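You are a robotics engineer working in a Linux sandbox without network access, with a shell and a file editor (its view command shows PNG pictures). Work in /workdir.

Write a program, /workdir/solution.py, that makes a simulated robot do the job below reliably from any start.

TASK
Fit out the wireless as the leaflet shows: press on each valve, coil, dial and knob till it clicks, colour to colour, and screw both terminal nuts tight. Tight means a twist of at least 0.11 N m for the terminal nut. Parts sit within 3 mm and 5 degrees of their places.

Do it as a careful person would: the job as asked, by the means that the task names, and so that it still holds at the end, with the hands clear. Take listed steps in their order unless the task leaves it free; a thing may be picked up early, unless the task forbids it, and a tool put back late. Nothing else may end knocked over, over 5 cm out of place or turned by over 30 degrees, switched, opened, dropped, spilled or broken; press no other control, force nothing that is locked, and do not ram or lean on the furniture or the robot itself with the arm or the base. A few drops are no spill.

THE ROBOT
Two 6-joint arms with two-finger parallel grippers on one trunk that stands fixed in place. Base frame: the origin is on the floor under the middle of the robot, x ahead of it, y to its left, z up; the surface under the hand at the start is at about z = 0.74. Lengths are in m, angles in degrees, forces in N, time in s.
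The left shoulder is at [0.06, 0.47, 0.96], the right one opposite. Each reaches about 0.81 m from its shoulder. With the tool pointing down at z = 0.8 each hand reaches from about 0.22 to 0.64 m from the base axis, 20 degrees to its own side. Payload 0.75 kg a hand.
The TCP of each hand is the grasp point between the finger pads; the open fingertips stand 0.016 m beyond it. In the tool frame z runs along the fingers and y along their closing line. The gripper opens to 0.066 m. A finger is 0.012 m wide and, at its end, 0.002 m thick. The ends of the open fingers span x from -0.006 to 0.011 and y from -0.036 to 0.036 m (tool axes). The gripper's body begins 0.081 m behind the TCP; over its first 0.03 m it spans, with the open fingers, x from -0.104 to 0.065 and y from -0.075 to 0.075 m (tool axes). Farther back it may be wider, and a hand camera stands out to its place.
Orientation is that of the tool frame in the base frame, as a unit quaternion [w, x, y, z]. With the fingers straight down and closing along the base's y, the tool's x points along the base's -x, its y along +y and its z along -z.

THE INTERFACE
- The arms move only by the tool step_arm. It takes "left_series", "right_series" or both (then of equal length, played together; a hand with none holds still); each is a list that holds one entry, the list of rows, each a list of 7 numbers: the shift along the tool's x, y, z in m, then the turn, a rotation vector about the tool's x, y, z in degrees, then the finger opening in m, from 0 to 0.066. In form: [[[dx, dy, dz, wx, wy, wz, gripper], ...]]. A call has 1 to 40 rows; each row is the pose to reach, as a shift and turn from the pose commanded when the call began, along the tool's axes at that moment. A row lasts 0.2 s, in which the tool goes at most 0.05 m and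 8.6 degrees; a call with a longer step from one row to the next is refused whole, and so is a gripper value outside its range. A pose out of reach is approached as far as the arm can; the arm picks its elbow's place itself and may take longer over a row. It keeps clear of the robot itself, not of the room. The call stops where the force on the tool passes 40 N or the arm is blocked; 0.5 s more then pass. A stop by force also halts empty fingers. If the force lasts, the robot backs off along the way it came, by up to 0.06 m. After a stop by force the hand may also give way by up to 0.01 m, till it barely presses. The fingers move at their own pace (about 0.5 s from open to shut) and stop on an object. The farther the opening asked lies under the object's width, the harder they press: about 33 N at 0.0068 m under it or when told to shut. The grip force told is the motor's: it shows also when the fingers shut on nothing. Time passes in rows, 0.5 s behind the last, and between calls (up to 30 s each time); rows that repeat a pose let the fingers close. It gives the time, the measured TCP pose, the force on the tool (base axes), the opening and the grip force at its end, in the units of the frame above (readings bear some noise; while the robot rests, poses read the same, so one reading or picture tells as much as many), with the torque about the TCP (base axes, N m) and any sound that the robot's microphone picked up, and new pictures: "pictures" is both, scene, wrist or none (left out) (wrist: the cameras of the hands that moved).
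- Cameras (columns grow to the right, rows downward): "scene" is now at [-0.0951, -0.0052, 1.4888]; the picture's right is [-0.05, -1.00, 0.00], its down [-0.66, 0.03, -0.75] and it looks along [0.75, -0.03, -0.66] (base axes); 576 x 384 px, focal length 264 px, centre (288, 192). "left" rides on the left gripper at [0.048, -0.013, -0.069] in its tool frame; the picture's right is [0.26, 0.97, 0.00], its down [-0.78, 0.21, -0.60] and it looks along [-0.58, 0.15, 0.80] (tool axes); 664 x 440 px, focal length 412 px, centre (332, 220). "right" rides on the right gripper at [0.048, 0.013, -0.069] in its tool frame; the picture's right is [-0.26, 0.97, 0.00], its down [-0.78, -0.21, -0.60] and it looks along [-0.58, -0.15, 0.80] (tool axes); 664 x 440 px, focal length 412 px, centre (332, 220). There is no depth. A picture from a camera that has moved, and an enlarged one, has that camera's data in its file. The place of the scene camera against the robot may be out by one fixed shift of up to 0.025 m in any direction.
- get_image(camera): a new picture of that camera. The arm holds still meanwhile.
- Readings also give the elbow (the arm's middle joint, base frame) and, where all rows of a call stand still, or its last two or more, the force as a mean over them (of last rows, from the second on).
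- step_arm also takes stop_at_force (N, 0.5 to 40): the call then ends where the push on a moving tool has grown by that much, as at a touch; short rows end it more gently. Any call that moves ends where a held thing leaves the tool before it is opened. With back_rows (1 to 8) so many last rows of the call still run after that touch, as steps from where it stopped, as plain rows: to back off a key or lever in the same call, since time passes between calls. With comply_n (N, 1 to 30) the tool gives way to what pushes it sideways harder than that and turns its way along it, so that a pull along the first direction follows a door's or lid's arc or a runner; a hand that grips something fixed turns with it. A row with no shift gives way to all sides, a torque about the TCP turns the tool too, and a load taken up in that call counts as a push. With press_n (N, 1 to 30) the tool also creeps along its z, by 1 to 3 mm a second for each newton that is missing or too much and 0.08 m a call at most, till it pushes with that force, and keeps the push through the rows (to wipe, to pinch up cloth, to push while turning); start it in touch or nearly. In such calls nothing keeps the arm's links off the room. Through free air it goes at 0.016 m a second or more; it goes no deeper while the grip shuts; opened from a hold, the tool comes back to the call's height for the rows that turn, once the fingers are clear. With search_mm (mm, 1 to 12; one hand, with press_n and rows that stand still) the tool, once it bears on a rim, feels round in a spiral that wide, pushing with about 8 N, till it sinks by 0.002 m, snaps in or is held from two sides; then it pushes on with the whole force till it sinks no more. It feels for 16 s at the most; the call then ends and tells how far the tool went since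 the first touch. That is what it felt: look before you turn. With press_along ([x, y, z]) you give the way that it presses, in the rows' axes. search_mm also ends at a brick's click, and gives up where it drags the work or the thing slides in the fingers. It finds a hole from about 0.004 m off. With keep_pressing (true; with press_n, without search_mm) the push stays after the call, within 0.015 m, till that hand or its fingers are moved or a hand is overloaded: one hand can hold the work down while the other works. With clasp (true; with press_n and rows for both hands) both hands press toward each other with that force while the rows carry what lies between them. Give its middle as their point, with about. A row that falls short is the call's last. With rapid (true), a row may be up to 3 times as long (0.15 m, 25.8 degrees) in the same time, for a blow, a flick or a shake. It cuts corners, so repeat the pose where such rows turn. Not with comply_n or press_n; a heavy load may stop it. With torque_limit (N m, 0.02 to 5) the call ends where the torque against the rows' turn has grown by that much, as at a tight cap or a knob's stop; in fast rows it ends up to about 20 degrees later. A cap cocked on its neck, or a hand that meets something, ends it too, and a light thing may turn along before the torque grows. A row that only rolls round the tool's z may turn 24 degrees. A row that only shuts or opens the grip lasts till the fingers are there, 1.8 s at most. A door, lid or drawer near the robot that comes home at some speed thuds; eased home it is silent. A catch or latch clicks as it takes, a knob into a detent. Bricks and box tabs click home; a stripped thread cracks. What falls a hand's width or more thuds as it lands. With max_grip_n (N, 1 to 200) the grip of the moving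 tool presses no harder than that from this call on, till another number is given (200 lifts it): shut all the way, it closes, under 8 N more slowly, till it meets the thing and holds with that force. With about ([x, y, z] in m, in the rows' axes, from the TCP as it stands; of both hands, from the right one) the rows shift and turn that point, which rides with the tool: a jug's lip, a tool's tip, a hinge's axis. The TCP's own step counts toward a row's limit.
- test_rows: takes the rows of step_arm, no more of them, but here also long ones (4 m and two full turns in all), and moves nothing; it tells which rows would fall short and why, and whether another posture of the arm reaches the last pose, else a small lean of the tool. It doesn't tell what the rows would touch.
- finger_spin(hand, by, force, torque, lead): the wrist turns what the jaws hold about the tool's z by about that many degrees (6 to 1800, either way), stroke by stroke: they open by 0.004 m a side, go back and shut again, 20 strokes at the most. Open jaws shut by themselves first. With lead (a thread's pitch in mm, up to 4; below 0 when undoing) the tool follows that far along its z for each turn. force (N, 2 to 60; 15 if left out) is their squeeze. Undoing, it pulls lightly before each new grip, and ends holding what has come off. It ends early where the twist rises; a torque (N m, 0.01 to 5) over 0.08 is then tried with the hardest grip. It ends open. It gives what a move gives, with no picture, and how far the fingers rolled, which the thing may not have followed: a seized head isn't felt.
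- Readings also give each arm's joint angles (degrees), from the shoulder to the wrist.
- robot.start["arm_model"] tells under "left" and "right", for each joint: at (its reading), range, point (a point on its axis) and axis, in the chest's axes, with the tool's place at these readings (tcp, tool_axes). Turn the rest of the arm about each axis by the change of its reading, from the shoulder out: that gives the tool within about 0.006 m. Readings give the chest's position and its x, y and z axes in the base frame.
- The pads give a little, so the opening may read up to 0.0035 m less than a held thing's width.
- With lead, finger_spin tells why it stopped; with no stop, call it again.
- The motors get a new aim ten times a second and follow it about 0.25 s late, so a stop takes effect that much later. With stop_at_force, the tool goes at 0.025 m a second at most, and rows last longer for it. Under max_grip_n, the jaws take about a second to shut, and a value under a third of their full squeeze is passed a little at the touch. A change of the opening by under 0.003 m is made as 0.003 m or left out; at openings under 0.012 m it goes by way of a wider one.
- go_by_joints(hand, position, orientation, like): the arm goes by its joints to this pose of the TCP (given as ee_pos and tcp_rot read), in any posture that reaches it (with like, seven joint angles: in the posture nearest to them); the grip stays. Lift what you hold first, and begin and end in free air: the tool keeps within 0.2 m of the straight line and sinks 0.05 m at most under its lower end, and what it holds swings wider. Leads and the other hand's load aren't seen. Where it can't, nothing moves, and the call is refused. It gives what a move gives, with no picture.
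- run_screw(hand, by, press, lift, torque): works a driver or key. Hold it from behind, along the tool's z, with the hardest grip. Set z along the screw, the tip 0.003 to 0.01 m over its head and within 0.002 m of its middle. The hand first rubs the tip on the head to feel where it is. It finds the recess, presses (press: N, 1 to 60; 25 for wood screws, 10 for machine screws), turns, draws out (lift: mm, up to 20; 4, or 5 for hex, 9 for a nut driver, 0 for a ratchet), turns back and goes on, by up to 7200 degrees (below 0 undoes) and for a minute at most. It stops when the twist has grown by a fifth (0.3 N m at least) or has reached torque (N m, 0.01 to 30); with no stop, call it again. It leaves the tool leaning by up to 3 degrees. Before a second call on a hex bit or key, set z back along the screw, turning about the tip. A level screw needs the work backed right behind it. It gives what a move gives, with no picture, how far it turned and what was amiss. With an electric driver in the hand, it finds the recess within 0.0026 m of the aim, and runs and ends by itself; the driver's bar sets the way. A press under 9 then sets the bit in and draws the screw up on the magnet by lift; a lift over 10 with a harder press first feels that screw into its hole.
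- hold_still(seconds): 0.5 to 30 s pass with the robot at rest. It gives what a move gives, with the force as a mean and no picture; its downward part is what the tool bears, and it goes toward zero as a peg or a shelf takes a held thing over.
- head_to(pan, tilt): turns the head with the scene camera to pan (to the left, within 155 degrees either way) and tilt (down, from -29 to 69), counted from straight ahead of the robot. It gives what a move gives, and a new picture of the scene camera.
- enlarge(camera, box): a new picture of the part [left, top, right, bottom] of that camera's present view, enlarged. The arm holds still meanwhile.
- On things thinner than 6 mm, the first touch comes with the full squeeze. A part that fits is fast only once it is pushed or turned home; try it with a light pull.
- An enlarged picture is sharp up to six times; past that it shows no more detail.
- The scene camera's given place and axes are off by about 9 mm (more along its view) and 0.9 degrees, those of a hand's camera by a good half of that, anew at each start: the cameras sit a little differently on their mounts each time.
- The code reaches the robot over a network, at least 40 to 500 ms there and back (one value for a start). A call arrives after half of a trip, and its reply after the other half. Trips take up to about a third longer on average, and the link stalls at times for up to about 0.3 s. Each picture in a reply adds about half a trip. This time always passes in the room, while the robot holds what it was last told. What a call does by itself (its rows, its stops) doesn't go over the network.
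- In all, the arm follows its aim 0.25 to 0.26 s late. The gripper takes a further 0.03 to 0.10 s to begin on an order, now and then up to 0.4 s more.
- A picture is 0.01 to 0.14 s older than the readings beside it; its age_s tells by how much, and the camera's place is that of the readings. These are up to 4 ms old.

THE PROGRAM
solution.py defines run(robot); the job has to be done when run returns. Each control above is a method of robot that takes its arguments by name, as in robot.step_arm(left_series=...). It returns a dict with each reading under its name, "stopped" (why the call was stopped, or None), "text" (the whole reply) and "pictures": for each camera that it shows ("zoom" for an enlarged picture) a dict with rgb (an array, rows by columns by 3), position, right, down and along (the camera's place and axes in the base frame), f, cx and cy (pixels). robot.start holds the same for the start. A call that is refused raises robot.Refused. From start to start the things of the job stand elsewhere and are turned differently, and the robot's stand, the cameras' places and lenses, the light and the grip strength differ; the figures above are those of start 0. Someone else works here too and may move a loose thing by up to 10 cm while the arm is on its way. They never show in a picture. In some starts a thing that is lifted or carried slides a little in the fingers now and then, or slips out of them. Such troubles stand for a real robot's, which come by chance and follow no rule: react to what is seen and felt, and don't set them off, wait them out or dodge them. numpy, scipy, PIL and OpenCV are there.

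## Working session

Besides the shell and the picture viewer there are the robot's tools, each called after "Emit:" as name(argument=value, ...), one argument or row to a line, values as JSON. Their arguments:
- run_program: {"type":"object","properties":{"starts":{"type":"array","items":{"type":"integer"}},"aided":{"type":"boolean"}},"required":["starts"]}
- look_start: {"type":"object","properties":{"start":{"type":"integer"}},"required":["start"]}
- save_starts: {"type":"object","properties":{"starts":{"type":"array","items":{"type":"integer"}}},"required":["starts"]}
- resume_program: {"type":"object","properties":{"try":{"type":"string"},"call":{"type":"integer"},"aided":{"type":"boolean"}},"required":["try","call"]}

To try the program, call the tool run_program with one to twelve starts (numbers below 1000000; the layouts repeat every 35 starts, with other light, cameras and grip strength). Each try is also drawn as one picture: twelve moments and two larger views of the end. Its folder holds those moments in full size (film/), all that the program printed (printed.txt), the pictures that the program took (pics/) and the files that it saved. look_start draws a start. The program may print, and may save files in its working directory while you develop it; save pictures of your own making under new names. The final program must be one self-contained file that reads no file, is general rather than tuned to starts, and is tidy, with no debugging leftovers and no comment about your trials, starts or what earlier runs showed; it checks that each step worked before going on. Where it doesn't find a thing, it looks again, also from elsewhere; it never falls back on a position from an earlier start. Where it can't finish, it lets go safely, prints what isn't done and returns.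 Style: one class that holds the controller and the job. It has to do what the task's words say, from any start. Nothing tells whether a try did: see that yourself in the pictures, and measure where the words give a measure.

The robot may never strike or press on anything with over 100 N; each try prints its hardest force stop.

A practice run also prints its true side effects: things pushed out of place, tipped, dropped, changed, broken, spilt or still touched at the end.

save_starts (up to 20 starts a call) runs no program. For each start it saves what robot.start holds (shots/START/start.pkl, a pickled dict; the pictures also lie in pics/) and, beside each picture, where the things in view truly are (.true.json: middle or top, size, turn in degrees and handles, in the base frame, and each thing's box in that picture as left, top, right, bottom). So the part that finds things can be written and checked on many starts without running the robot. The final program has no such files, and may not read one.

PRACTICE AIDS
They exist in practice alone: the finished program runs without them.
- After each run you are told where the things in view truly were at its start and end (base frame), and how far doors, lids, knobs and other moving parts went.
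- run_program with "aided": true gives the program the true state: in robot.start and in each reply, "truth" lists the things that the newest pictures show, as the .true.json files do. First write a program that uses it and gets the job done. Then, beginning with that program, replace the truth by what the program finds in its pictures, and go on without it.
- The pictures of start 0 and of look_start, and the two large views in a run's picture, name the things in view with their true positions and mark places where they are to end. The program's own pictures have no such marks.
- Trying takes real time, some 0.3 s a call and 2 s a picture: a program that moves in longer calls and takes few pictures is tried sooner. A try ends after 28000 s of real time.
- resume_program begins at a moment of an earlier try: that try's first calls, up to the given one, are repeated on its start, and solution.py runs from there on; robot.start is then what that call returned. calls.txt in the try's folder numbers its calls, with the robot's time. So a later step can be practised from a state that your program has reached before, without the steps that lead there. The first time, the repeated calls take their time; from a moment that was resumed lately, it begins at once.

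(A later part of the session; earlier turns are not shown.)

```bash
cd /workdir; cat src/c_shapes.py src/d_motion.py
```

```text
# ---------------------------------------------------------------- what the things look like
# An outline is a table of edge points: place, tangent, the way inward, and the colour that rises inward.

RED, YELLOW, GREEN, BLUE = (1, -0.5, -0.5), (0.5, 0.5, -1), (-0.7, 1, -0.3), (-0.8, -0.2, 1)
ORANGE, PURPLE, BRASS, WOOD = (0.8, 0, -0.8), (0.3, -1, 0.7), (0.7, 0.3, -1), (1, -0.4, -0.6)
AXIS = (0, 0)
PANEL = 56.0
COLUMNS = (-35, 23, 81, 139)
SOCKETS = {colour: (x, 62) for colour, x in zip((RED, YELLOW, GREEN, BLUE), COLUMNS)}
PATCHES = {ORANGE: (-148, 62), PURPLE: (-96, 62)}
KNOB_SPINDLES = [(x, 10) for x in COLUMNS]
DIAL_SPINDLES = [(-128, -48), (-45, -48)]
POSTS = [(60, -60), (135, -60)]


def line(a, b, inward, colour, n):
    a, b = np.array(a, float), np.array(b, float)
    points = a + np.outer(np.arange(n) + 0.5, b - a) / n
    return np.c_[points, np.tile([*(b - a) / np.linalg.norm(b - a), *inward, *colour], (n, 1))]


def arc(centre, z, r, colour, n, middle=0.0, half=np.pi):
    a = middle + half * ((2 * np.arange(n) + 1) / n - 1)
    out = np.c_[np.cos(a), np.sin(a), 0 * a]
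    return np.c_[[*centre, z] + r * out, np.cross(UP, out), -out, np.tile(colour, (n, 1))]


def near_arc(centre, z, r, eye, colour, n, half=1.3):
    return arc(centre, z, r, colour, n, azimuth(eye[:2] - centre), half)


def far_arc(centre, z, r, eye, colour, n, half=np.pi / 2):
    return arc(centre, z, r, colour, n, azimuth(centre - eye[:2]), half)


def flanks(centre, r0, z0, r1, z1, eye, colour, n):
    """The two lines along which an upright cone or cylinder is seen against its ground."""
    away, slope = eye - [*centre, z0], (r1 - r0) / (z1 - z0)
    half = np.arccos(np.clip((r0 + slope * away[2]) / (np.hypot(*away[:2]) + 1e-6), -1, 1))
    outs = [turn(2, azimuth(away) + a)[:, 0] for a in (half, -half)]
    return np.vstack([line([*centre, z0] + r0 * e, [*centre, z1] + r1 * e, -e, colour, n) for e in outs])


def unhidden(table, eye, pillars):
    """The edge points that no pillar (x, y, radius, foot, top) hides from the eye."""
    x, y, r, foot, top = np.transpose(pillars)[..., None]
    sight = eye - table[:, :3]
    low, high = np.sort(np.clip((np.array([foot, top]) - table[:, 2]) / (sight[:, 2] + 1e-9), 0, 1), axis=0)
    dx, dy = table[:, 0] - x, table[:, 1] - y
    k = np.clip(-(dx * sight[:, 0] + dy * sight[:, 1]) / ((sight[:, :2] ** 2).sum(1) + 1e-9), low, high)
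    return table[~((np.hypot(dx + k * sight[:, 0], dy + k * sight[:, 1]) < r) & (high > low)).any(0)]


def wireless_outline(eye, pillars=()):
    edges, pillars = [], list(pillars)
    for colour, at in SOCKETS.items():
        edges += [arc(at, PANEL, 24.63, colour, 36), arc(at, PANEL + 11, 15.33, DARK, 28),
                  far_arc(at, PANEL + 11, 18, eye, LIGHT, 12)]
        pillars.append((*at, 17.4, PANEL, PANEL + 10.4))
    for at in KNOB_SPINDLES + DIAL_SPINDLES:
        edges += [flanks(at, 2.8, PANEL + 1, 2.8, PANEL + 9, eye, BRASS, 4), far_arc(at, PANEL + 13, 1.7, eye, BRASS, 3, 1.0)]
        pillars.append((*at, 2.4, PANEL, PANEL + 10))
    for at in POSTS:
        edges += [far_arc(at, PANEL + 3.85, 8.66, eye, BRASS, 12), far_arc(at, PANEL + 17.1, 2, eye, BRASS, 3, 1.0),
                  flanks(at, 2.9, PANEL + 10, 2.9, PANEL + 15, eye, BRASS, 3)]
        pillars.append((*at, 2.6, PANEL, PANEL + 15))
    for s in (1, -1):
        for colour, (x, y) in PATCHES.items():
            edges += [line([x + s * 13.7, y - 24, PANEL], [x + s * 13.7, y + 24, PANEL], [-s, 0, 0], colour, 10),
                      line([x - 13.5, y + s * 24.2, PANEL], [x + 13.5, y + s * 24.2, PANEL], [0, -s, 0], colour, 7)]
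            pillars.append((x, y + s * 9.5, 2.5, PANEL, PANEL + 12))
        zx, zy = PANEL - 3.8 * (s * eye[:2] > (168, 93))
        edges += [line([s * 167.7, -92, zx], [s * 167.7, 92, zx], [s, 0, 0], WOOD, 24),
                  line([-167, s * 92.6, zy], [167, s * 92.6, zy], [0, s, 0], WOOD, 40)]
        if s * eye[0] > 180:
            edges.append(line([s * 178.2, -98, 2.8], [s * 178.2, 98, 2.8], [s, 0, 0], LIGHT, 20))
        if s * eye[1] > 105:
            edges.append(line([-173, s * 103.6, 2.8], [173, s * 103.6, 2.8], [0, s, 0], LIGHT, 30))
    return unhidden(np.vstack(edges), eye, pillars)


def knob_outline(eye):
    return np.vstack([arc(AXIS, 19.2, 7.87, BRASS, 40), near_arc(AXIS, 0.4, 12.55, eye, ANY, 14),
                      far_arc(AXIS, 18.6, 12.25, eye, ANY, 20, 1.4), flanks(AXIS, 12.8, 1.5, 12.8, 17.5, eye, ANY, 4)])


def nut_outline(eye):
    return np.vstack([arc(AXIS, 15.9, 3.19, DARK, 24), near_arc(AXIS, 7, 12.8, eye, ANY, 14),
                      near_arc(AXIS, 16, 12.2, eye, ANY, 14), far_arc(AXIS, 15.3, 12.36, eye, ANY, 20, 1.4),
                      flanks(AXIS, 12.85, 8, 12.85, 14.5, eye, ANY, 4)])


def dial_outline(eye):
    edges = [arc(AXIS, 24.1, 10.36, BRASS, 40), near_arc(AXIS, 0.8, 28.2, eye, ANY, 30, np.pi / 2),
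             far_arc(AXIS, 1.6, 28.2, eye, ANY, 24), far_arc(AXIS, 23.4, 16.2, eye, ANY, 14, 1.0)]
    return unhidden(np.vstack(edges), eye, [(0, 0, 15, 3, 22)])


def valve_outline(colour, eye):
    edges = [flanks(AXIS, 14.95, 2, 14.95, 28, eye, colour, 14), flanks(AXIS, 7.36, 47, 7.36, 64, eye, DARK, 8),
             flanks(AXIS, 14.44, 38, 18.95, 56, eye, ANY, 8)]
    if eye[2] > 8:
        edges.append(near_arc(AXIS, 0.6, 14.8, eye, colour, 20))
    if eye[2] > 38:
        edges += [far_arc(AXIS, 29.9, 14.83, eye, colour, 16, 1.3), near_arc(AXIS, 29.9, 14.83, eye, ANY, 14, 1.2)]
    return unhidden(np.vstack(edges), eye, [(0, 0, 6.8, 44, 70), (0, 0, 2.5, 30, 44)])


def coil_outline(colour, radius, eye):
    """A wound disc across x, upright on a dark block."""
    swing, middle = turn(1, np.pi / 2), np.array([0, 0, 16.2 + radius])
    seen, r = (eye - middle) @ swing, radius - 0.7
    if abs(seen[2]) > 12:
        near = np.sign(seen[2])
        disc = [far_arc(AXIS, near * 9.25, r, seen, colour, 24, 1.4), near_arc(AXIS, -near * 9.25, r, seen, colour, 24, 1.4),
                arc(AXIS, near * 9.95, 9.5, -np.array(colour), 16)]
    else:
        disc = [near_arc(AXIS, s * 9.25, r, seen, colour, 16, 1.0) for s in (1, -1)]
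        for s, rim in zip((1, -1), disc):
            rim[:, 6:9] = 0, 0, -s
    disc = np.vstack(disc + [flanks(AXIS, radius, -7, radius, 7, seen, colour, 6)])
    disc[:, :9] = (disc[:, :9].reshape(-1, 3, 3) @ swing.T).reshape(-1, 9)
    disc[:, :3] += middle
    corners = np.array([[1, 1, 1], [-1, 1, 1], [-1, -1, 1], [1, -1, 1]]) * [9.7, 17.9, 0.4]
    sides = list(zip(corners, np.roll(corners, -1, 0)))
    front = [(eye - a) @ np.cross(b - a, UP) > 0 for a, b in sides]
    block = [line(a, b, UP, ANY, 8) for (a, b), shown in zip(sides, front) if shown]
    block += [line(a + UP, a + 12 * UP, -a * [1, 1, 0], ANY, 6) for k, a in enumerate(corners) if front[k] != front[k - 1]]
    return np.vstack([disc[disc[:, 2] > 19], *block])


def finger_outline(opening, eye):
    finger = np.vstack([line([8.2, 0.1, 16.1], [-0.2, -0.2, 15.6], [0, 1, 0], DARK, 8),
                        line([-2.2, 0.0, 13.6], [-18.1, 4.3, -29.4], [0, 1, 0], DARK, 16),
                        line([8.65, 2.0, 14.2], [15.25, 16.5, -18.8], [-1, 0, 0], DARK, 16)])
    finger[:, 1] += opening * 500
    return np.vstack([finger, finger * [1, -1, 1, 1, -1, 1, 1, -1, 1, 1, 1, 1]])


def finger_hulls(opening):
    wedge = [[-2.5, -0.8, 16.5], [9.5, -0.8, 17], [9.5, 2.5, 17], [-29, 6, -55], [16.5, 18, -20], [-29, 42, -55]]
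    root = [[16.5, 18, -20], [17.5, 30, -27], [17.5, 50, -35], [10, 50, -50], [-29, 6, -55], [-29, 50, -55]]
    return [(np.array(corners) + [0, opening * 500, 0]) * [1, s, 1] / 1000 for corners in (wedge, root) for s in (1, -1)]


# A kind of part: its outline; its body as pillars (y, radius, top); a ring on it (radius, height) and that ring's
# tint against the table (lighter, redder, bluer); its height and width at the grip; and how high over the panel it
# stands when it meets its place and when it is home.
Kind = namedtuple("Kind", "name outline pillars ring tint grip width meets home flat", defaults=[False])
Part = namedtuple("Part", "kind t R")
Place = namedtuple("Place", "kind at")

NUT = Kind("terminal nut", nut_outline, ((0, 13, 16),), (12.5, 11), (-0.68, 0.21, -0.72), 0.0125, 0.025, 0.017, 0.004)
KNOB = Kind("knob", knob_outline, ((0, 13, 19),), (10.3, 19), (0.48, -0.14, 0.23), 0.013, 0.025, 0.0135, 0.0005)
DIAL = Kind("dial", dial_outline, ((0, 17, 24), (0, 28.5, 5)), (16.5, 14), (-1.25, 0.33, -0.26), 0.017, 0.032, 0.0135, 0.0005)
COILS = {colour: Kind(name + " coil", partial(coil_outline, colour, r), tuple((y, 11, 16 + 2 * r) for y in np.linspace(10 - r, r - 10, 4)),
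                      (6, 16 + 1.63 * r), tint, 0.02 + r / 1000, 0.019, 0.012, 0.0, True)
         for name, colour, r, tint in (("purple", PURPLE, 22, (-0.35, 0.17, 0.79)), ("orange", ORANGE, 29, (-0.38, 0.38, -0.58)))}
VALVES = {colour: Kind(name + " valve", partial(valve_outline, colour), ((0, 19.5, 88),), (15, 14), tint, 0.06, 0.036, 0.011, 0.0)
          for name, colour, tint in (("red", RED, (-0.85, 0.89, -0.36)), ("yellow", YELLOW, (-0.42, 0.05, -0.98)),
                                     ("green", GREEN, (-0.78, -0.62, 0.04)), ("blue", BLUE, (-0.6, -0.46, 1.0)))}
PLACES = ([Place(NUT, at) for at in POSTS] + [Place(KNOB, at) for at in KNOB_SPINDLES] + [Place(DIAL, at) for at in DIAL_SPINDLES[::-1]]
          + [Place(kind, PATCHES[colour]) for colour, kind in COILS.items()]
          + [Place(kind, SOCKETS[colour]) for colour, kind in VALVES.items()])


def body_of(kind):
    """Points round a part, in its own frame."""
    ring = np.array([turn(2, a)[:, 0] for a in np.arange(8) * np.pi / 4]) * 1.08
    return np.vstack([[0, y, z] + r * ring for y, r, top in kind.pillars for z in (0, top)]) / 1000




def likeness(view, kind, feet, table):
    """How well the colours fit a part of that kind that stands at each of these points."""
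    (r, z), towards = kind.ring, azimuth((view.t - feet).T)[:, None] + [-0.9, -0.45, 0, 0.45, 0.9]
    ring = feet[:, None] + np.stack([r * np.cos(towards), r * np.sin(towards), z + 0 * towards], 2) / 1000
    pixels = project(view, ring)
    tint = np.log((sample(view, pixels) + 12) / (table + 12)) @ np.transpose([LIGHT, (1, -1, 0), (-0.5, -0.5, 1)])
    match = np.exp(-0.5 * (((tint - kind.tint) / [0.33, 0.17, 0.25]) ** 2).sum(2))
    return (np.nan_to_num(match) * inside(view, pixels)).mean(1)


def settle(view, part, mm, degrees):
    """Fit a standing part from a guess that is so far out; gives how well it fits and the part, or None if it is out of view."""
    kind, t, R = part
    whole = len(kind.outline((view.t - t) @ R * 1000))
    doubt = spread([mm, mm, 2], [0.4, 0.4, min(degrees, 15) if kind.flat else 0.01])
    turns = np.arange(-(degrees // 15), degrees // 15 + 1) * np.radians(15) if kind.flat else [0]
    reach = min(96, 2.5 * mm / 1000 * view.f / np.linalg.norm(t - view.t))
    fit = align([(view, kind.outline)], t, R, doubt, vote(view, kind.outline, t, R, doubt, reach, np.outer(turns, ROLL))[1], (5, 4, 3, 3))
    if fit.count > 0.55 * whole:
        return fit.agree, Part(kind, fit.t, turn(2, azimuth(fit.R[:, 0])))


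def spot(view, kinds, feet):
    """The parts of these kinds that seem to stand at any of these points, each with its score."""
    table, found = np.nanmedian(sample(view, project(view, feet[feet[:, 2] == feet[:, 2].min()][::40])), axis=0), []
    for kind in kinds:
        match = np.concatenate([likeness(view, kind, chunk, table) for chunk in np.array_split(feet, 4)])
        for _ in range(25):
            t = feet[match.argmax()]
            if match.max() < 0.35:
                break
            match[np.linalg.norm(feet - t, axis=1) < 0.02] = 0
            agree, part = settle(view, Part(kind, t, turn(2, -np.pi / 2)), 8, 90) or (0, None)
            if agree > 0.63 and (alike := likeness(view, kind, part.t[None], table)[0]) > 0.2:
                found.append((agree + 0.15 * alike, part))
    return found
# ---------------------------------------------------------------- the controller and the job

OFFSET, PLAY, CAMERA = ({hand: slice(k + 18 * i, k + 6 + 18 * i) for i, hand in enumerate(SIDE)} for k in (0, 6, 12))
WIRELESS, IN_HAND, HEAD, STATES = slice(36, 39), slice(39, 45), slice(45, 51), 51
PLAY_SIZE = np.radians([0.15, 0.15, 0.2, 0.4, 0.6, 0.3])
PINCH = np.array([0.002, 0.0, 0.008])
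FOOTPRINT = np.array([0.18, 0.105])
SEARCH = lattice(range(-8, 9), range(-8, 9), range(-22, 23))
STROKE, TIGHT = np.radians(270), 0.3
LEANS = np.radians(np.arange(0, 79, 3))
Grasp = namedtuple("Grasp", "cost hand part lean heading goal")


class Fitter:
    def __init__(self, robot):
        self.robot = robot
        self.reply = robot.start
        self.aim = {hand: self.joints(hand) for hand in SIDE}
        self.astray = {hand: np.zeros(6) for hand in SIDE}
        self.opening = {hand: WIDEST for hand in SIDE}
        self.last_seen = dict(self.aim)
        self.mount = dict(MOUNT)
        arm = np.r_[np.radians([1.2, 1.0, 1.2, 2.5, 2.5, 2.5]), PLAY_SIZE, [0.0007] * 3, np.radians([0.3] * 3)]
        self.state = np.zeros(STATES)
        self.state[WIRELESS] = 0.56, 0.0, -np.pi / 2
        self.doubt = np.diag(np.r_[arm, arm, np.zeros(15)] ** 2)
        self.doubt[HEAD, HEAD] = spread(14, 0.7)
        self.head = None
        self.holder = self.held = None
        self.loose, self.fitted, self.tight = [], [], []
        self.clicks = 0

    # ------------------------------------------------------------ moving

    def call(self, name, **args):
        reply = getattr(self.robot, name)(**args)
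        if "left_ee_pos" in reply:
            self.reply = reply
        self.clicks += any(word in str(reply.get("heard")) for word in ("snap", "click"))
        return reply

    def joints(self, hand):
        """The motors' angles, sharpened by the finer reading of the tool's place."""
        q = np.radians(self.reply[hand + "_joint angles"])[[0, 1, 3, 4, 5, 6]]
        q[[0, 3, 5]] *= -SIDE[hand]
        p, _, J = forward(hand, q)
        return q + J[:3].T @ np.linalg.solve(J[:3] @ J[:3].T + 0.005 * np.eye(3), self.reply[hand + "_ee_pos"] - p)

    def lead(self, hand):
        """How far the motors' aims lie from the joints, told by the force readings of a hand that touches nothing."""
        _, R, J = forward(hand, self.joints(hand))
        wrench = np.r_[self.reply[hand + "_ft_force"], self.reply[hand + "_wrist_torque"]]
        return -wrench @ carried(-HAND * R[:, 2]) @ J / STIFFNESS

    def joint_errors(self, hand):
        return self.state[OFFSET[hand]] + self.state[PLAY[hand]]

    def posture(self, hand):
        return self.joints(hand) + self.joint_errors(hand)

    def pose(self, hand):
        return forward(hand, self.posture(hand))[:2]

    def width(self, hand):
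        return self.reply[hand + "_gripper_width"]

    def play(self, hand, rows, aim, **options):
        """Play rows of shifts and turns that end at a joint aim."""
        rows = [[*row, self.opening[hand]] for row in np.round(np.array(rows) * [1, 1, 1, *[180 / np.pi] * 3], 5).tolist()]
        reply = self.call("step_arm", **{hand + "_series": [rows]}, **options)
        if any("out of reach" in key for key in reply):
            self.aim[hand] = self.joints(hand)
            raise RuntimeError(f"the {hand} hand fell short")
        self.aim[hand] = self.joints(hand) if reply["stopped"] else aim
        if abs(self.aim[hand][3] - self.joints(hand)[3]) > 0.1:
            self.aim[hand] = inverse(hand, *forward(hand, self.aim[hand])[:2], near=self.joints(hand))
        return reply

    def send(self, hand, aims, **options):
        """Go through a list of joint aims, with more rows where a step would be too long."""
        steps = [self.aim[hand]]
        for q in aims:
            (p0, R0, _), (p1, R1, _) = forward(hand, steps[-1]), forward(hand, q)
            n = int(max(np.linalg.norm(p1 - p0) / 0.045, np.linalg.norm(log(R0.T @ R1)) / 0.14)) + 1
            steps += list(np.linspace(steps[-1], q, n + 1)[1:])
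        for k in range(1, len(steps), 20):
            p0, R0, _ = forward(hand, self.aim[hand])
            poses = [forward(hand, q) for q in steps[k:k + 20]]
            reply = self.play(hand, [np.r_[R0.T @ (p - p0), log(R0.T @ R)] for p, R, _ in poses], steps[k:k + 20][-1], **options)
            if reply["stopped"]:
                break
        return reply

    def move(self, hand, *goals, step=0.03):
        """Go through postures in straight lines, with each joint's aim leading it by its friction."""
        last, errors = self.joints(hand), self.joint_errors(hand)
        path = [q - errors for a, b in zip((last + errors, *goals), goals) for q in between(hand, a, b, step)]
        lead, aims = self.aim[hand] - last, []
        for q in path:
            low, high = friction(hand, q)
            lead = np.clip(np.clip(lead, low, high) + (q - last) * (high - low) / np.radians(0.12), low, high)
            aims.append(q + lead)
            last = q
        if self.send(hand, aims)["stopped"]:
            raise RuntimeError(f"the {hand} hand was stopped on its way")
        astray = self.joints(hand) + np.clip(self.lead(hand), 1.3 * low, 1.3 * high) - self.aim[hand]
        self.aim[hand], self.astray[hand] = self.aim[hand] + 0.25 * astray, 0.75 * astray

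    def nudge(self, hand, tip, target, touch=False):
        """Bring a point of the tool to a target close by.

        The arm takes turns only coarsely, so this looks for the plain shift that drags the joints there through their friction.
        """
        q, (p, R, J), (aim_p, aim_R, aim_J) = self.joints(hand), forward(hand, self.posture(hand)), forward(hand, self.aim[hand])
        winding = np.linalg.solve(aim_J.T @ aim_J + 1e-5 * np.eye(6), aim_J[:3].T)
        (low, high), effect = friction(hand, q), (carried(R @ tip) @ J)[:3]
        shift = way = target - p - R @ tip
        for cell in (0.001, 0.0002, 0.00005):
            shifts = shift + cell * SEARCH
            lead = self.aim[hand] + self.astray[hand] - q + shifts @ winding.T
            miss = (lead - np.clip(lead, low, high)) @ effect.T - way
            shift = shifts[(miss**2 @ [1, 1, 0.3] + (shifts - way) ** 2 @ [0.015, 0.015, 0.002]).argmin()]
        n = int(np.linalg.norm(shift) / 0.003) + 2
        rows = np.outer(np.arange(1, n + 1) / n, np.r_[shift @ aim_R, 0, 0, 0])
        if not self.play(hand, rows, inverse(hand, aim_p + shift, aim_R, near=self.aim[hand]))["stopped"] and not touch:
            moved = self.joints(hand) - q
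            lead = np.select([moved > 0.002, moved < -0.002], [high, low], np.clip(self.lead(hand), low, high))
            self.astray[hand] += 0.6 * (self.joints(hand) + lead - self.aim[hand] - self.astray[hand])

    def roll(self, hand, by, **options):
        n = int(abs(by) / 0.4) + 1
        return self.play(hand, np.outer(np.arange(1, n + 1) / n, ROLL * by), self.aim[hand] + ROLL * by, **options)

    def set_fingers(self, hand, opening, **options):
        self.opening[hand] = float(min(opening, WIDEST))
        return self.play(hand, np.zeros((3, 6)), self.aim[hand], **options)

    def push(self, hand, point, newtons):
        """Bear down that much harder at a point, by winding up each joint with the torque that it takes."""
        p, _, J = forward(hand, self.posture(hand))
        wind = (carried(point - p) @ J)[2] * -newtons / STIFFNESS
        return self.send(hand, [self.aim[hand] + wind * k for k in (1 / 3, 2 / 3, 1, 1)])

    def ease(self, hand):
        """Take all push off the joints."""
        slack = self.joints(hand) + friction(hand, self.aim[hand]).mean(0)
        return self.send(hand, [self.aim[hand] + (slack - self.aim[hand]) * k for k in (1 / 3, 2 / 3, 1)])

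    # ------------------------------------------------------------ keeping clear

    def wireless(self):
        x, y, heading = self.state[WIRELESS]
        return np.array([x, y, TABLE]), turn(2, heading)

    def on_panel(self, place, height=0.0):
        """A part of the place's kind, upright at that height over the place."""
        t, R = self.wireless()
        return Part(place.kind, t + R @ [*place.at, PANEL] / 1000 + height * UP, R)

    def pillars(self, but=None):
        """All that stands on the table and the panel, but for one part or place, as rows of x, y, radius, foot, top."""
        parts = [part for part in self.loose if part is not but]
        parts += [self.on_panel(place, place.kind.home) for place in self.fitted if place is not but]
        rows = [[*(t + R[:, 1] * y / 1000)[:2], r / 1000, t[2], t[2] + top / 1000] for kind, t, R in parts for y, r, top in kind.pillars]
        for place in PLACES:
            if place not in self.fitted and place is not but:
                t = self.on_panel(place).t
                rows.append([*t[:2], 0.018 if place.kind in VALVES.values() else 0.01, t[2], t[2] + place.kind.meets])
        return np.array(rows).reshape(-1, 5)

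    def clearance(self, points, pillars, slack=0.0):
        """The least gap between the points and anything; slack lets each come nearer to what lies flat under it."""
        t, R = self.wireless()
        z = points[:, 2] - TABLE
        chassis = np.maximum((np.abs((points - t) @ R[:, :2]) - FOOTPRINT).max(1), z + slack - PANEL / 1000)
        trunk = np.maximum(points[:, 0] - 0.21, z - 0.1)
        aside = np.hypot(points[:, :1] - pillars[:, 0], points[:, 1:2] - pillars[:, 1]) - pillars[:, 2]
        return min(gaps.min() for gaps in (z + slack, chassis, trunk, np.maximum(aside, points[:, 2:] - pillars[:, 4])))

    def room(self, points, pillars):
        """The least gap, seen from above, between the points and the wireless or a pillar."""
        t, R = self.wireless()
        aside = np.hypot(points[:, :1] - pillars[:, 0], points[:, 1:2] - pillars[:, 1]) - pillars[:, 2]
        return min(aside.min(), (np.abs((points - t) @ R[:, :2]) - FOOTPRINT).max(1).min())

    def skin(self, hand):
        """Points round the hand and what it holds, in the tool frame."""
        points = hand_points(hand, self.width(hand))
        if self.holder == hand:
            kind, t, R = self.in_hand()
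            points = np.vstack([points, t + body_of(kind) @ R.T])
        return points

    def travel(self, hand, goal):
        """Go to a posture: straight up as far as it takes to clear everything, across, and straight down."""
        ends = [(q, forward(hand, q)[0]) for q in (self.posture(hand), goal)]
        points, pillars = self.skin(hand), self.pillars()
        for height in min(p[2] for _, p in ends) + np.arange(0, 0.25, 0.015):
            stops = [shifted(hand, q, np.r_[p[:2], max(p[2], height)]) for q, p in ends]
            poses = (forward(hand, q) for q in stops[:1] + between(hand, *stops, 0.025))
            if all(self.clearance(p + points @ R.T, pillars) > 0.022 for p, R, _ in poses):
                break
        way = [q for q, (_, p) in zip(stops, ends) if p[2] < height]
        self.move(hand, *way, goal)

    def park(self, hand):
        home = np.array([0.35, 0.42 * SIDE[hand], 1.0])
        if np.linalg.norm(self.pose(hand)[0] - home) > 0.03:
            self.travel(hand, inverse(hand, home, tool_axes(0, 0.15)))
```

```bash
cd /workdir; cat src/e_sight.py src/f_find.py src/g_plan.py
```

```text
    # ------------------------------------------------------------ seeing

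    def camera(self, hand):
        """The place and axes of a hand's camera in the tool frame."""
        (t, R), error = self.mount[hand], self.state[CAMERA[hand]]
        return t + error[:3], exp(error[3:]) @ R

    def in_hand(self):
        """The held part in the tool frame."""
        (kind, t, R), error = self.held, self.state[IN_HAND]
        return Part(kind, t + error[:3], exp(error[3:]) @ R)

    def carrying(self):
        """The held part in the base frame."""
        (p, axes), (kind, t, R) = self.pose(self.holder), self.in_hand()
        return Part(kind, p + axes @ t, axes @ R)

    def forget(self, block, doubt):
        self.doubt[block] = self.doubt[:, block] = 0
        self.doubt[block, block] = doubt

    def age(self, hand):
        """Let the play that was last seen in the joints fade with the way they have gone since."""
        q, k = self.joints(hand), PLAY[hand]
        keep = np.exp(-np.linalg.norm(q - self.last_seen[hand]) / 0.8 - 0.01)
        self.state[k] *= keep
        self.doubt[k] *= keep
        self.doubt[:, k] *= keep
        self.doubt[k, k] += np.diag(PLAY_SIZE**2) * (1 - keep**2)
        self.last_seen[hand] = q

    def eye(self, camera):
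        """The place and axes of a camera in the base frame."""
        if camera == "scene":
            return self.head.t + self.state[HEAD][:3], exp(self.state[HEAD][3:]) @ self.head.R
        (p, axes), (t, R) = self.pose(camera), self.camera(camera)
        return p + axes @ t, axes @ R

    def view(self, camera, picture):
        return view_of(picture, *self.eye(camera))

    def picture(self, camera, at=None, zoom=2.0):
        """A new picture, enlarged round a point if one is given."""
        if camera in SIDE:
            self.age(camera)
        if at is None:
            return self.call("get_image", camera=camera)["pictures"][camera]
        whole = self.view(camera, self.robot.start["pictures"][camera])
        half = np.array(whole.rgb.shape[1::-1]) / (2 * zoom)
        middle = np.clip(project(whole, at), half, (2 * zoom - 1) * half)
        return self.call("enlarge", camera=camera, box=np.r_[middle - half, middle + half].astype(int).tolist())["pictures"]["zoom"]

    def hands_in(self, camera):
        """Clouds of points that stand in a camera's way: its own fingers and the other hands."""
        hulls = []
        for hand in SIDE:
            (p, R), points = self.pose(hand), hand_points(hand, self.width(hand))
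            parts = finger_hulls(self.width(hand)) + ([] if hand == camera else [points[points[:, 2] < -0.06]])
            hulls += [p + part @ R.T for part in parts]
        return hulls

    def seeming(self, camera, t):
        """How errors in the state make a thing at t seem shifted and turned to a camera."""
        H, from_eye = np.zeros((6, STATES)), -carried(t - self.eye(camera)[0])
        if camera == "scene":
            H[:, HEAD] = from_eye
        else:
            p, R, J = forward(camera, self.posture(camera))
            H[:, OFFSET[camera]] = H[:, PLAY[camera]] = -carried(t - p) @ J
            H[:, CAMERA[camera]] = from_eye @ np.kron(np.eye(2), R)
        return H

    def swaying(self, t):
        """How errors in the state shift and turn the held part at t."""
        p, R, J = forward(self.holder, self.posture(self.holder))
        H = np.zeros((6, STATES))
        H[:, OFFSET[self.holder]] = H[:, PLAY[self.holder]] = carried(t - p) @ J
        H[:, IN_HAND] = np.kron(np.eye(2), R)
        return H

    def correct(self, expect, outline, blur):
        """Fit an outline and take the result into the state.

        expect() gives the view, the thing's pose, and how errors in the state bear on that pose.
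        """
        for final in (False, True):
            view, t, R, H = expect()
            expected = H @ self.doubt @ H.T + blur
            fit = locate(view, outline, t, R, expected * 4)
            if fit.count < 20 or fit.agree < 0.45:
                return None
            firm = np.linalg.inv(expected)
            gain = self.doubt @ H.T @ firm
            self.state += gain @ fit.shift
            if final or np.abs(fit.shift * [1, 1, 1, 0.2, 0.2, 0.2]).max() < 0.006:
                self.doubt -= gain @ (expected - np.linalg.inv(fit.weight / 4 + firm)) @ gain.T
                return fit

    def hidden_by_parts(self):
        """The pillars of the fitted parts in the frame of the wireless."""
        return [(x, y + dy, r + 1, PANEL - 1, PANEL + kind.home * 1000 + top + 1)
                for kind, (x, y) in self.fitted for dy, r, top in kind.pillars]

    def see_wireless(self, camera, picture):
        def expect():
            t, R = self.wireless()
            H, hulls = self.seeming(camera, t), self.hands_in(camera)
            H[[0, 1, 5], WIRELESS] = np.eye(3)
            if self.holder:
                kind, at, axes = self.carrying()
                hulls.append(at + body_of(kind) @ axes.T)
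            return blinded(self.view(camera, picture), hulls), t, R, H

        return self.correct(expect, partial(wireless_outline, pillars=self.hidden_by_parts()), spread(0.1, 0.03))

    def see_held(self, camera, picture):
        def expect():
            _, t, R = self.carrying()
            view = blinded(self.view(camera, picture), self.hands_in(camera) if camera != self.holder else [])
            return view, t, R, self.seeming(camera, t) + self.swaying(t)

        return self.correct(expect, self.held.kind.outline, spread(0.15, 0.8))

    def see_fingers(self, hand):
        """Find where the camera sits on the hand, from the fingers at two openings."""
        sights, (t, R) = [], MOUNT[hand]
        for opening in (0.03, WIDEST):
            picture = self.set_fingers(hand, opening, pictures="wrist")["pictures"][hand]
            sights.append((view_of(picture, t, R), partial(finger_outline, self.width(hand))))
        pose = np.zeros(3), np.eye(3), spread(4, 0.4)
        depths = np.outer(np.arange(-0.012, 0.013, 0.003), np.r_[R[:, 2], 0, 0, 0])
        fit = max((align(sights, *pose, vote(*sight, *pose, 70, depths)[1]) for sight in sights), key=lambda fit: fit.agree)
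        if fit.agree > 0.55:
            self.mount[hand] = fit.R.T @ (t - fit.t), fit.R.T @ R
        return fit.agree > 0.55

    def viewpoint(self, hand, point, distance, lean, heading):
        """The tool pose at which the hand's camera looks at a point from that distance, leaning more if it must."""
        t, axes = MOUNT[hand]
        for lean in np.arange(lean, 1.2, 0.05):
            R = tool_axes(heading, lean)
            p = point - R @ (t + distance * axes[:, 2])
            if stretch(hand, p, R) < 0.575:
                break
        return p, R

    def find_wireless(self):
        """Search the head's picture for the wireless, which faces the robot more or less; gives that picture."""
        for tilt in (48, 42, 54):
            if self.head is None or tilt != 48:
                self.head = view_of(self.call("head_to", pan=0, tilt=tilt)["pictures"]["scene"])
            t, R = self.wireless()[0], turn(2, -np.pi / 2)
            picture = self.picture("scene", t - [0.04, 0, 0], 2.8)
            if self.doubt[WIRELESS, WIRELESS].any() and self.see_wireless("scene", picture):
                return picture
            outline, headings = partial(wireless_outline, pillars=self.hidden_by_parts()), np.radians(np.arange(-40, 41, 4))
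            found = vote(self.view("scene", picture), outline, t, R, spread([100, 100, 1], [0.1, 0.1, 4]), 96, np.outer(headings, ROLL))[1]
            self.state[WIRELESS] = *(t + found[:3])[:2], azimuth(R[:, 0]) + found[5]
            self.forget(WIRELESS, np.diag([0.04, 0.04, 0.05]) ** 2)
            if self.see_wireless("scene", picture):
                return picture
        raise RuntimeError("the wireless is not to be seen")

    def calibrate(self, hand):
        """Look at the wireless from several postures, to learn the errors of the arm's joints."""
        good = 0
        for lean, distance, swing in ((20, 0.33, 0), (25, 0.26, 30), (50, 0.28, 0), (10, 0.24, -25), (30, 0.36, 15), (15, 0.3, -10)):
            t, R = self.wireless()
            point = t + R @ [-0.04 * SIDE[hand], 0.01, 0.06 + max(0.0, np.radians(lean - 35) * distance)]
            heading = azimuth(point - SHOULDER[hand]) + np.radians(swing) * SIDE[hand]
            self.travel(hand, inverse(hand, *self.viewpoint(hand, point, distance, np.radians(lean), heading)))
            good += self.see_wireless(hand, self.picture(hand)) is not None
            if good == 4:
                return self.park(hand)
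        raise RuntimeError(f"the {hand} camera does not see the wireless")

    # ------------------------------------------------------------ finding the loose parts

    def clear_view(self, camera, picture):
        """A view without the hands and the parts that are on the wireless."""
        fitted = [self.on_panel(place, place.kind.home) for place in self.fitted]
        return blinded(self.view(camera, picture), self.hands_in(camera) + [t + body_of(kind) @ R.T for kind, t, R in fitted])

    def ground(self, view):
        """The points of the table and the panel that a view shows."""
        (t, R), (rows, columns) = self.wireless(), view.rgb.shape[:2]
        pixels = lattice(np.arange(0, columns, 3), np.arange(0, rows, 3), [0])[:, :2]
        rays = np.c_[(pixels - view.c) / view.f, np.ones(len(pixels))] @ view.R.T
        rays /= np.minimum(rays[:, 2:], -1e-3)
        low, high = (np.c_[view.t[:2] + rays[:, :2] * (z - view.t[2]), np.full(len(rays), z)] for z in (TABLE, TABLE + PANEL / 1000))
        under, panel = ((np.abs((points - t) @ R[:, :2]) < FOOTPRINT).all(1) for points in (low, high))
        table = ~panel & ~under & (np.abs(low[:, :2] - [0.54, 0]) < [0.33, 0.58]).all(1)
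        table &= (low[:, 0] < t[0] + 0.22) | (np.abs(low[:, 1] - t[1]) > 0.2)
        return np.vstack([low[table], high[panel]])

    def survey_views(self):
        """Views of the table, first from the head and then from the hands."""
        yield self.clear_view("scene", self.find_wireless())
        for side in SIDE.values():
            yield self.clear_view("scene", self.picture("scene", np.array([0.5, 0.3 * side, TABLE]), 780 / self.head.f))
        for x, y, swing in ((0.62, 0.3, -30), (0.62, 0.32, 35), (0.42, 0.25, 0), (0.55, 0.05, 0)):
            for hand, side in SIDE.items():
                point = np.array([x, y * side, TABLE])
                heading = azimuth(point - SHOULDER[hand]) + np.radians(swing) * side
                self.travel(hand, inverse(hand, *self.viewpoint(hand, point, 0.34, 0.1, heading)))
                view = self.clear_view(hand, self.picture(hand))
                self.park(hand)
                yield view

    def missing(self):
        """The kinds of the parts that are neither on the wireless nor known on the table."""
        kinds = [place.kind for place in PLACES if place not in self.fitted]
        for part in self.loose:
            kinds.remove(part.kind)
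        return kinds

    def survey(self, least=3):
        """Find all the loose parts anew, in that many views or more."""
        for hand in SIDE:
            self.park(hand)
        kinds, found = {place.kind for place in PLACES if place not in self.fitted}, []
        for count, view in enumerate(self.survey_views(), 1):
            found += spot(view, kinds, self.ground(view))
            self.loose = []
            for _, part in sorted(found, key=lambda scored: -scored[0]):
                if part.kind in self.missing() and all(np.linalg.norm(part.t - other.t) > 0.022 for other in self.loose):
                    self.loose.append(part)
            if count >= least and not self.missing():
                break

    def inspect(self, hand, part, heading):
        """Look at a part and its neighbours from close by; gives the part as it is now seen."""
        top = part.kind.pillars[0][2] / 1000
        for swing in (0, 0.6, -0.6):
            self.travel(hand, inverse(hand, *self.viewpoint(hand, part.t + top / 3 * UP, 0.17 + top, 0.2, heading + swing)))
            view = self.clear_view(hand, self.picture(hand))
            seen = [settle(view, other, 8, 15) or (0, None) for other in self.loose]
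            k = next(k for k, other in enumerate(self.loose) if other is part)
            if seen[k][0] > 0.6:
                self.loose = [new if agree > 0.6 else old for old, (agree, new) in zip(self.loose, seen)]
                return self.loose[k]
        raise RuntimeError(f"the {part.kind.name} is not where it was")

    # ------------------------------------------------------------ planning

    def grip_pose(self, part, lean, heading):
        """The tool pose at which a part is held; a leaning hand holds it higher, to keep its tips off the ground."""
        R = tool_axes(heading, lean)
        return part.t + (part.kind.grip + 0.005 * min(lean, 0.5)) * UP - R @ PINCH, R

    def strain(self, hand, p, R, points, pillars):
        """The cost of a tool pose, from the arm's stretch, the wrist's twist and the room round the hand."""
        reach = stretch(hand, p, R)
        if not 0.26 < reach < 0.601:
            return np.inf
        gap, q = self.clearance(p + points @ R.T, pillars, 0.015 * (points[:, 2] > -0.012)), seed(hand, p, R)
        if gap < 0.001 or q[4] > 2.1:
            return np.inf
        return (max(0.0, reach - 0.53) / 0.025) ** 2 + (max(0.0, 0.016 - gap) / 0.003) ** 2 + 1.5 * q[3] ** 2

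    def grips(self, hand, part, but=None, taking=False):
        """For each lean, the least cost of holding a part as it stands, and the heading that gives it."""
        radial, pillars = azimuth(part.t - SHOULDER[hand]), self.pillars(but)
        points = hand_points(hand, min(WIDEST, part.kind.width + (0.016 if taking else 0.009)))
        if part.kind.flat:
            skews = np.radians(np.arange(-25, 26, 5) if taking else [0])
            headings, extra = half_turns_off(azimuth(part.R[:, 1])) + skews, (skews / 0.1) ** 2
        else:
            swings = np.radians(np.arange(-90, 91, 10))
            headings, extra = radial + swings, swings**2
        costs = np.array([[self.strain(hand, *self.grip_pose(part, lean, heading), points, pillars) for heading in headings]
                          for lean in LEANS]) + extra + LEANS[:, None] ** 2
        return costs.min(1), headings[costs.argmin(1)]

    def transfer(self, hand, part, pick, goal, put):
        """The best grasp for taking a part to where goal stands, given the grips at both ends."""
        k = (pick[0] + put[0]).argmin()
        if not part.kind.flat:
            goal = goal._replace(R=turn(2, put[1][k]))
        return Grasp(pick[0][k] + put[0][k], hand, part, LEANS[k], pick[1][k], goal)

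    def free_spots(self, kind):
        """Parts of a kind at the roomiest spots before the wireless, where one may be set down to be taken afresh."""
        pillars, foot = self.pillars(), body_of(kind) * [1, 1, 0]
        for y in (0.0, 0.14, -0.14):
            spots = lattice([0.38, 0.35, 0.32], y + np.array([0, 0.03, -0.03]), [TABLE])
            room = np.array([min(0.045, self.room(t + foot, pillars)) for t in spots])
            if room.max() > 0.025:
                yield Part(kind, spots[room.argmax()], turn(2, -np.pi / 2))

    def plan(self, place):
        """Choose a part for a place and a grasp that takes it there, or first to a spot where it is better got at."""
        parts = [part for part in self.loose if part.kind is place.kind]
        if not parts:
            raise RuntimeError(f"no {place.kind.name} is to be seen")
        places = [place] + [other for other in PLACES if other.kind is place.kind and other not in self.fitted + [place]]
        picks = [{hand: self.grips(hand, part, part, True) for hand in SIDE} for part in parts]
        puts = [{hand: self.grips(hand, self.on_panel(other, other.kind.home), other) for hand in SIDE} for other in places]
        spots = [(spot, {hand: self.grips(hand, spot, None, True) for hand in SIDE}) for spot in self.free_spots(place.kind)]

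        def best(part, pick, goal, put):
            return min((self.transfer(hand, part, pick[hand], goal, put[hand]) for hand in SIDE), key=lambda grasp: grasp.cost)

        def route(part, pick, other, put):
            goal = self.on_panel(other, other.kind.home)
            grasps = [best(part, pick, goal, put)]
            for spot, grips in spots:
                first = best(part, pick, spot, grips)
                grasps.append(first._replace(cost=first.cost + best(spot, grips, goal, put).cost + 12))
            return min(grasps, key=lambda grasp: grasp.cost)

        routes = [[route(part, pick, other, put) for part, pick in zip(parts, picks)] for other, put in zip(places, puts)]
        costs = np.minimum([[grasp.cost for grasp in row] for row in routes], 1e3)
        costs[0] = costs[0] * 1.1 - 1e4
        grasp = routes[0][linear_sum_assignment(costs)[1][0]]
        if grasp.cost == np.inf:
            raise RuntimeError(f"no hand can get at the {place.kind.name}")
        return grasp
```

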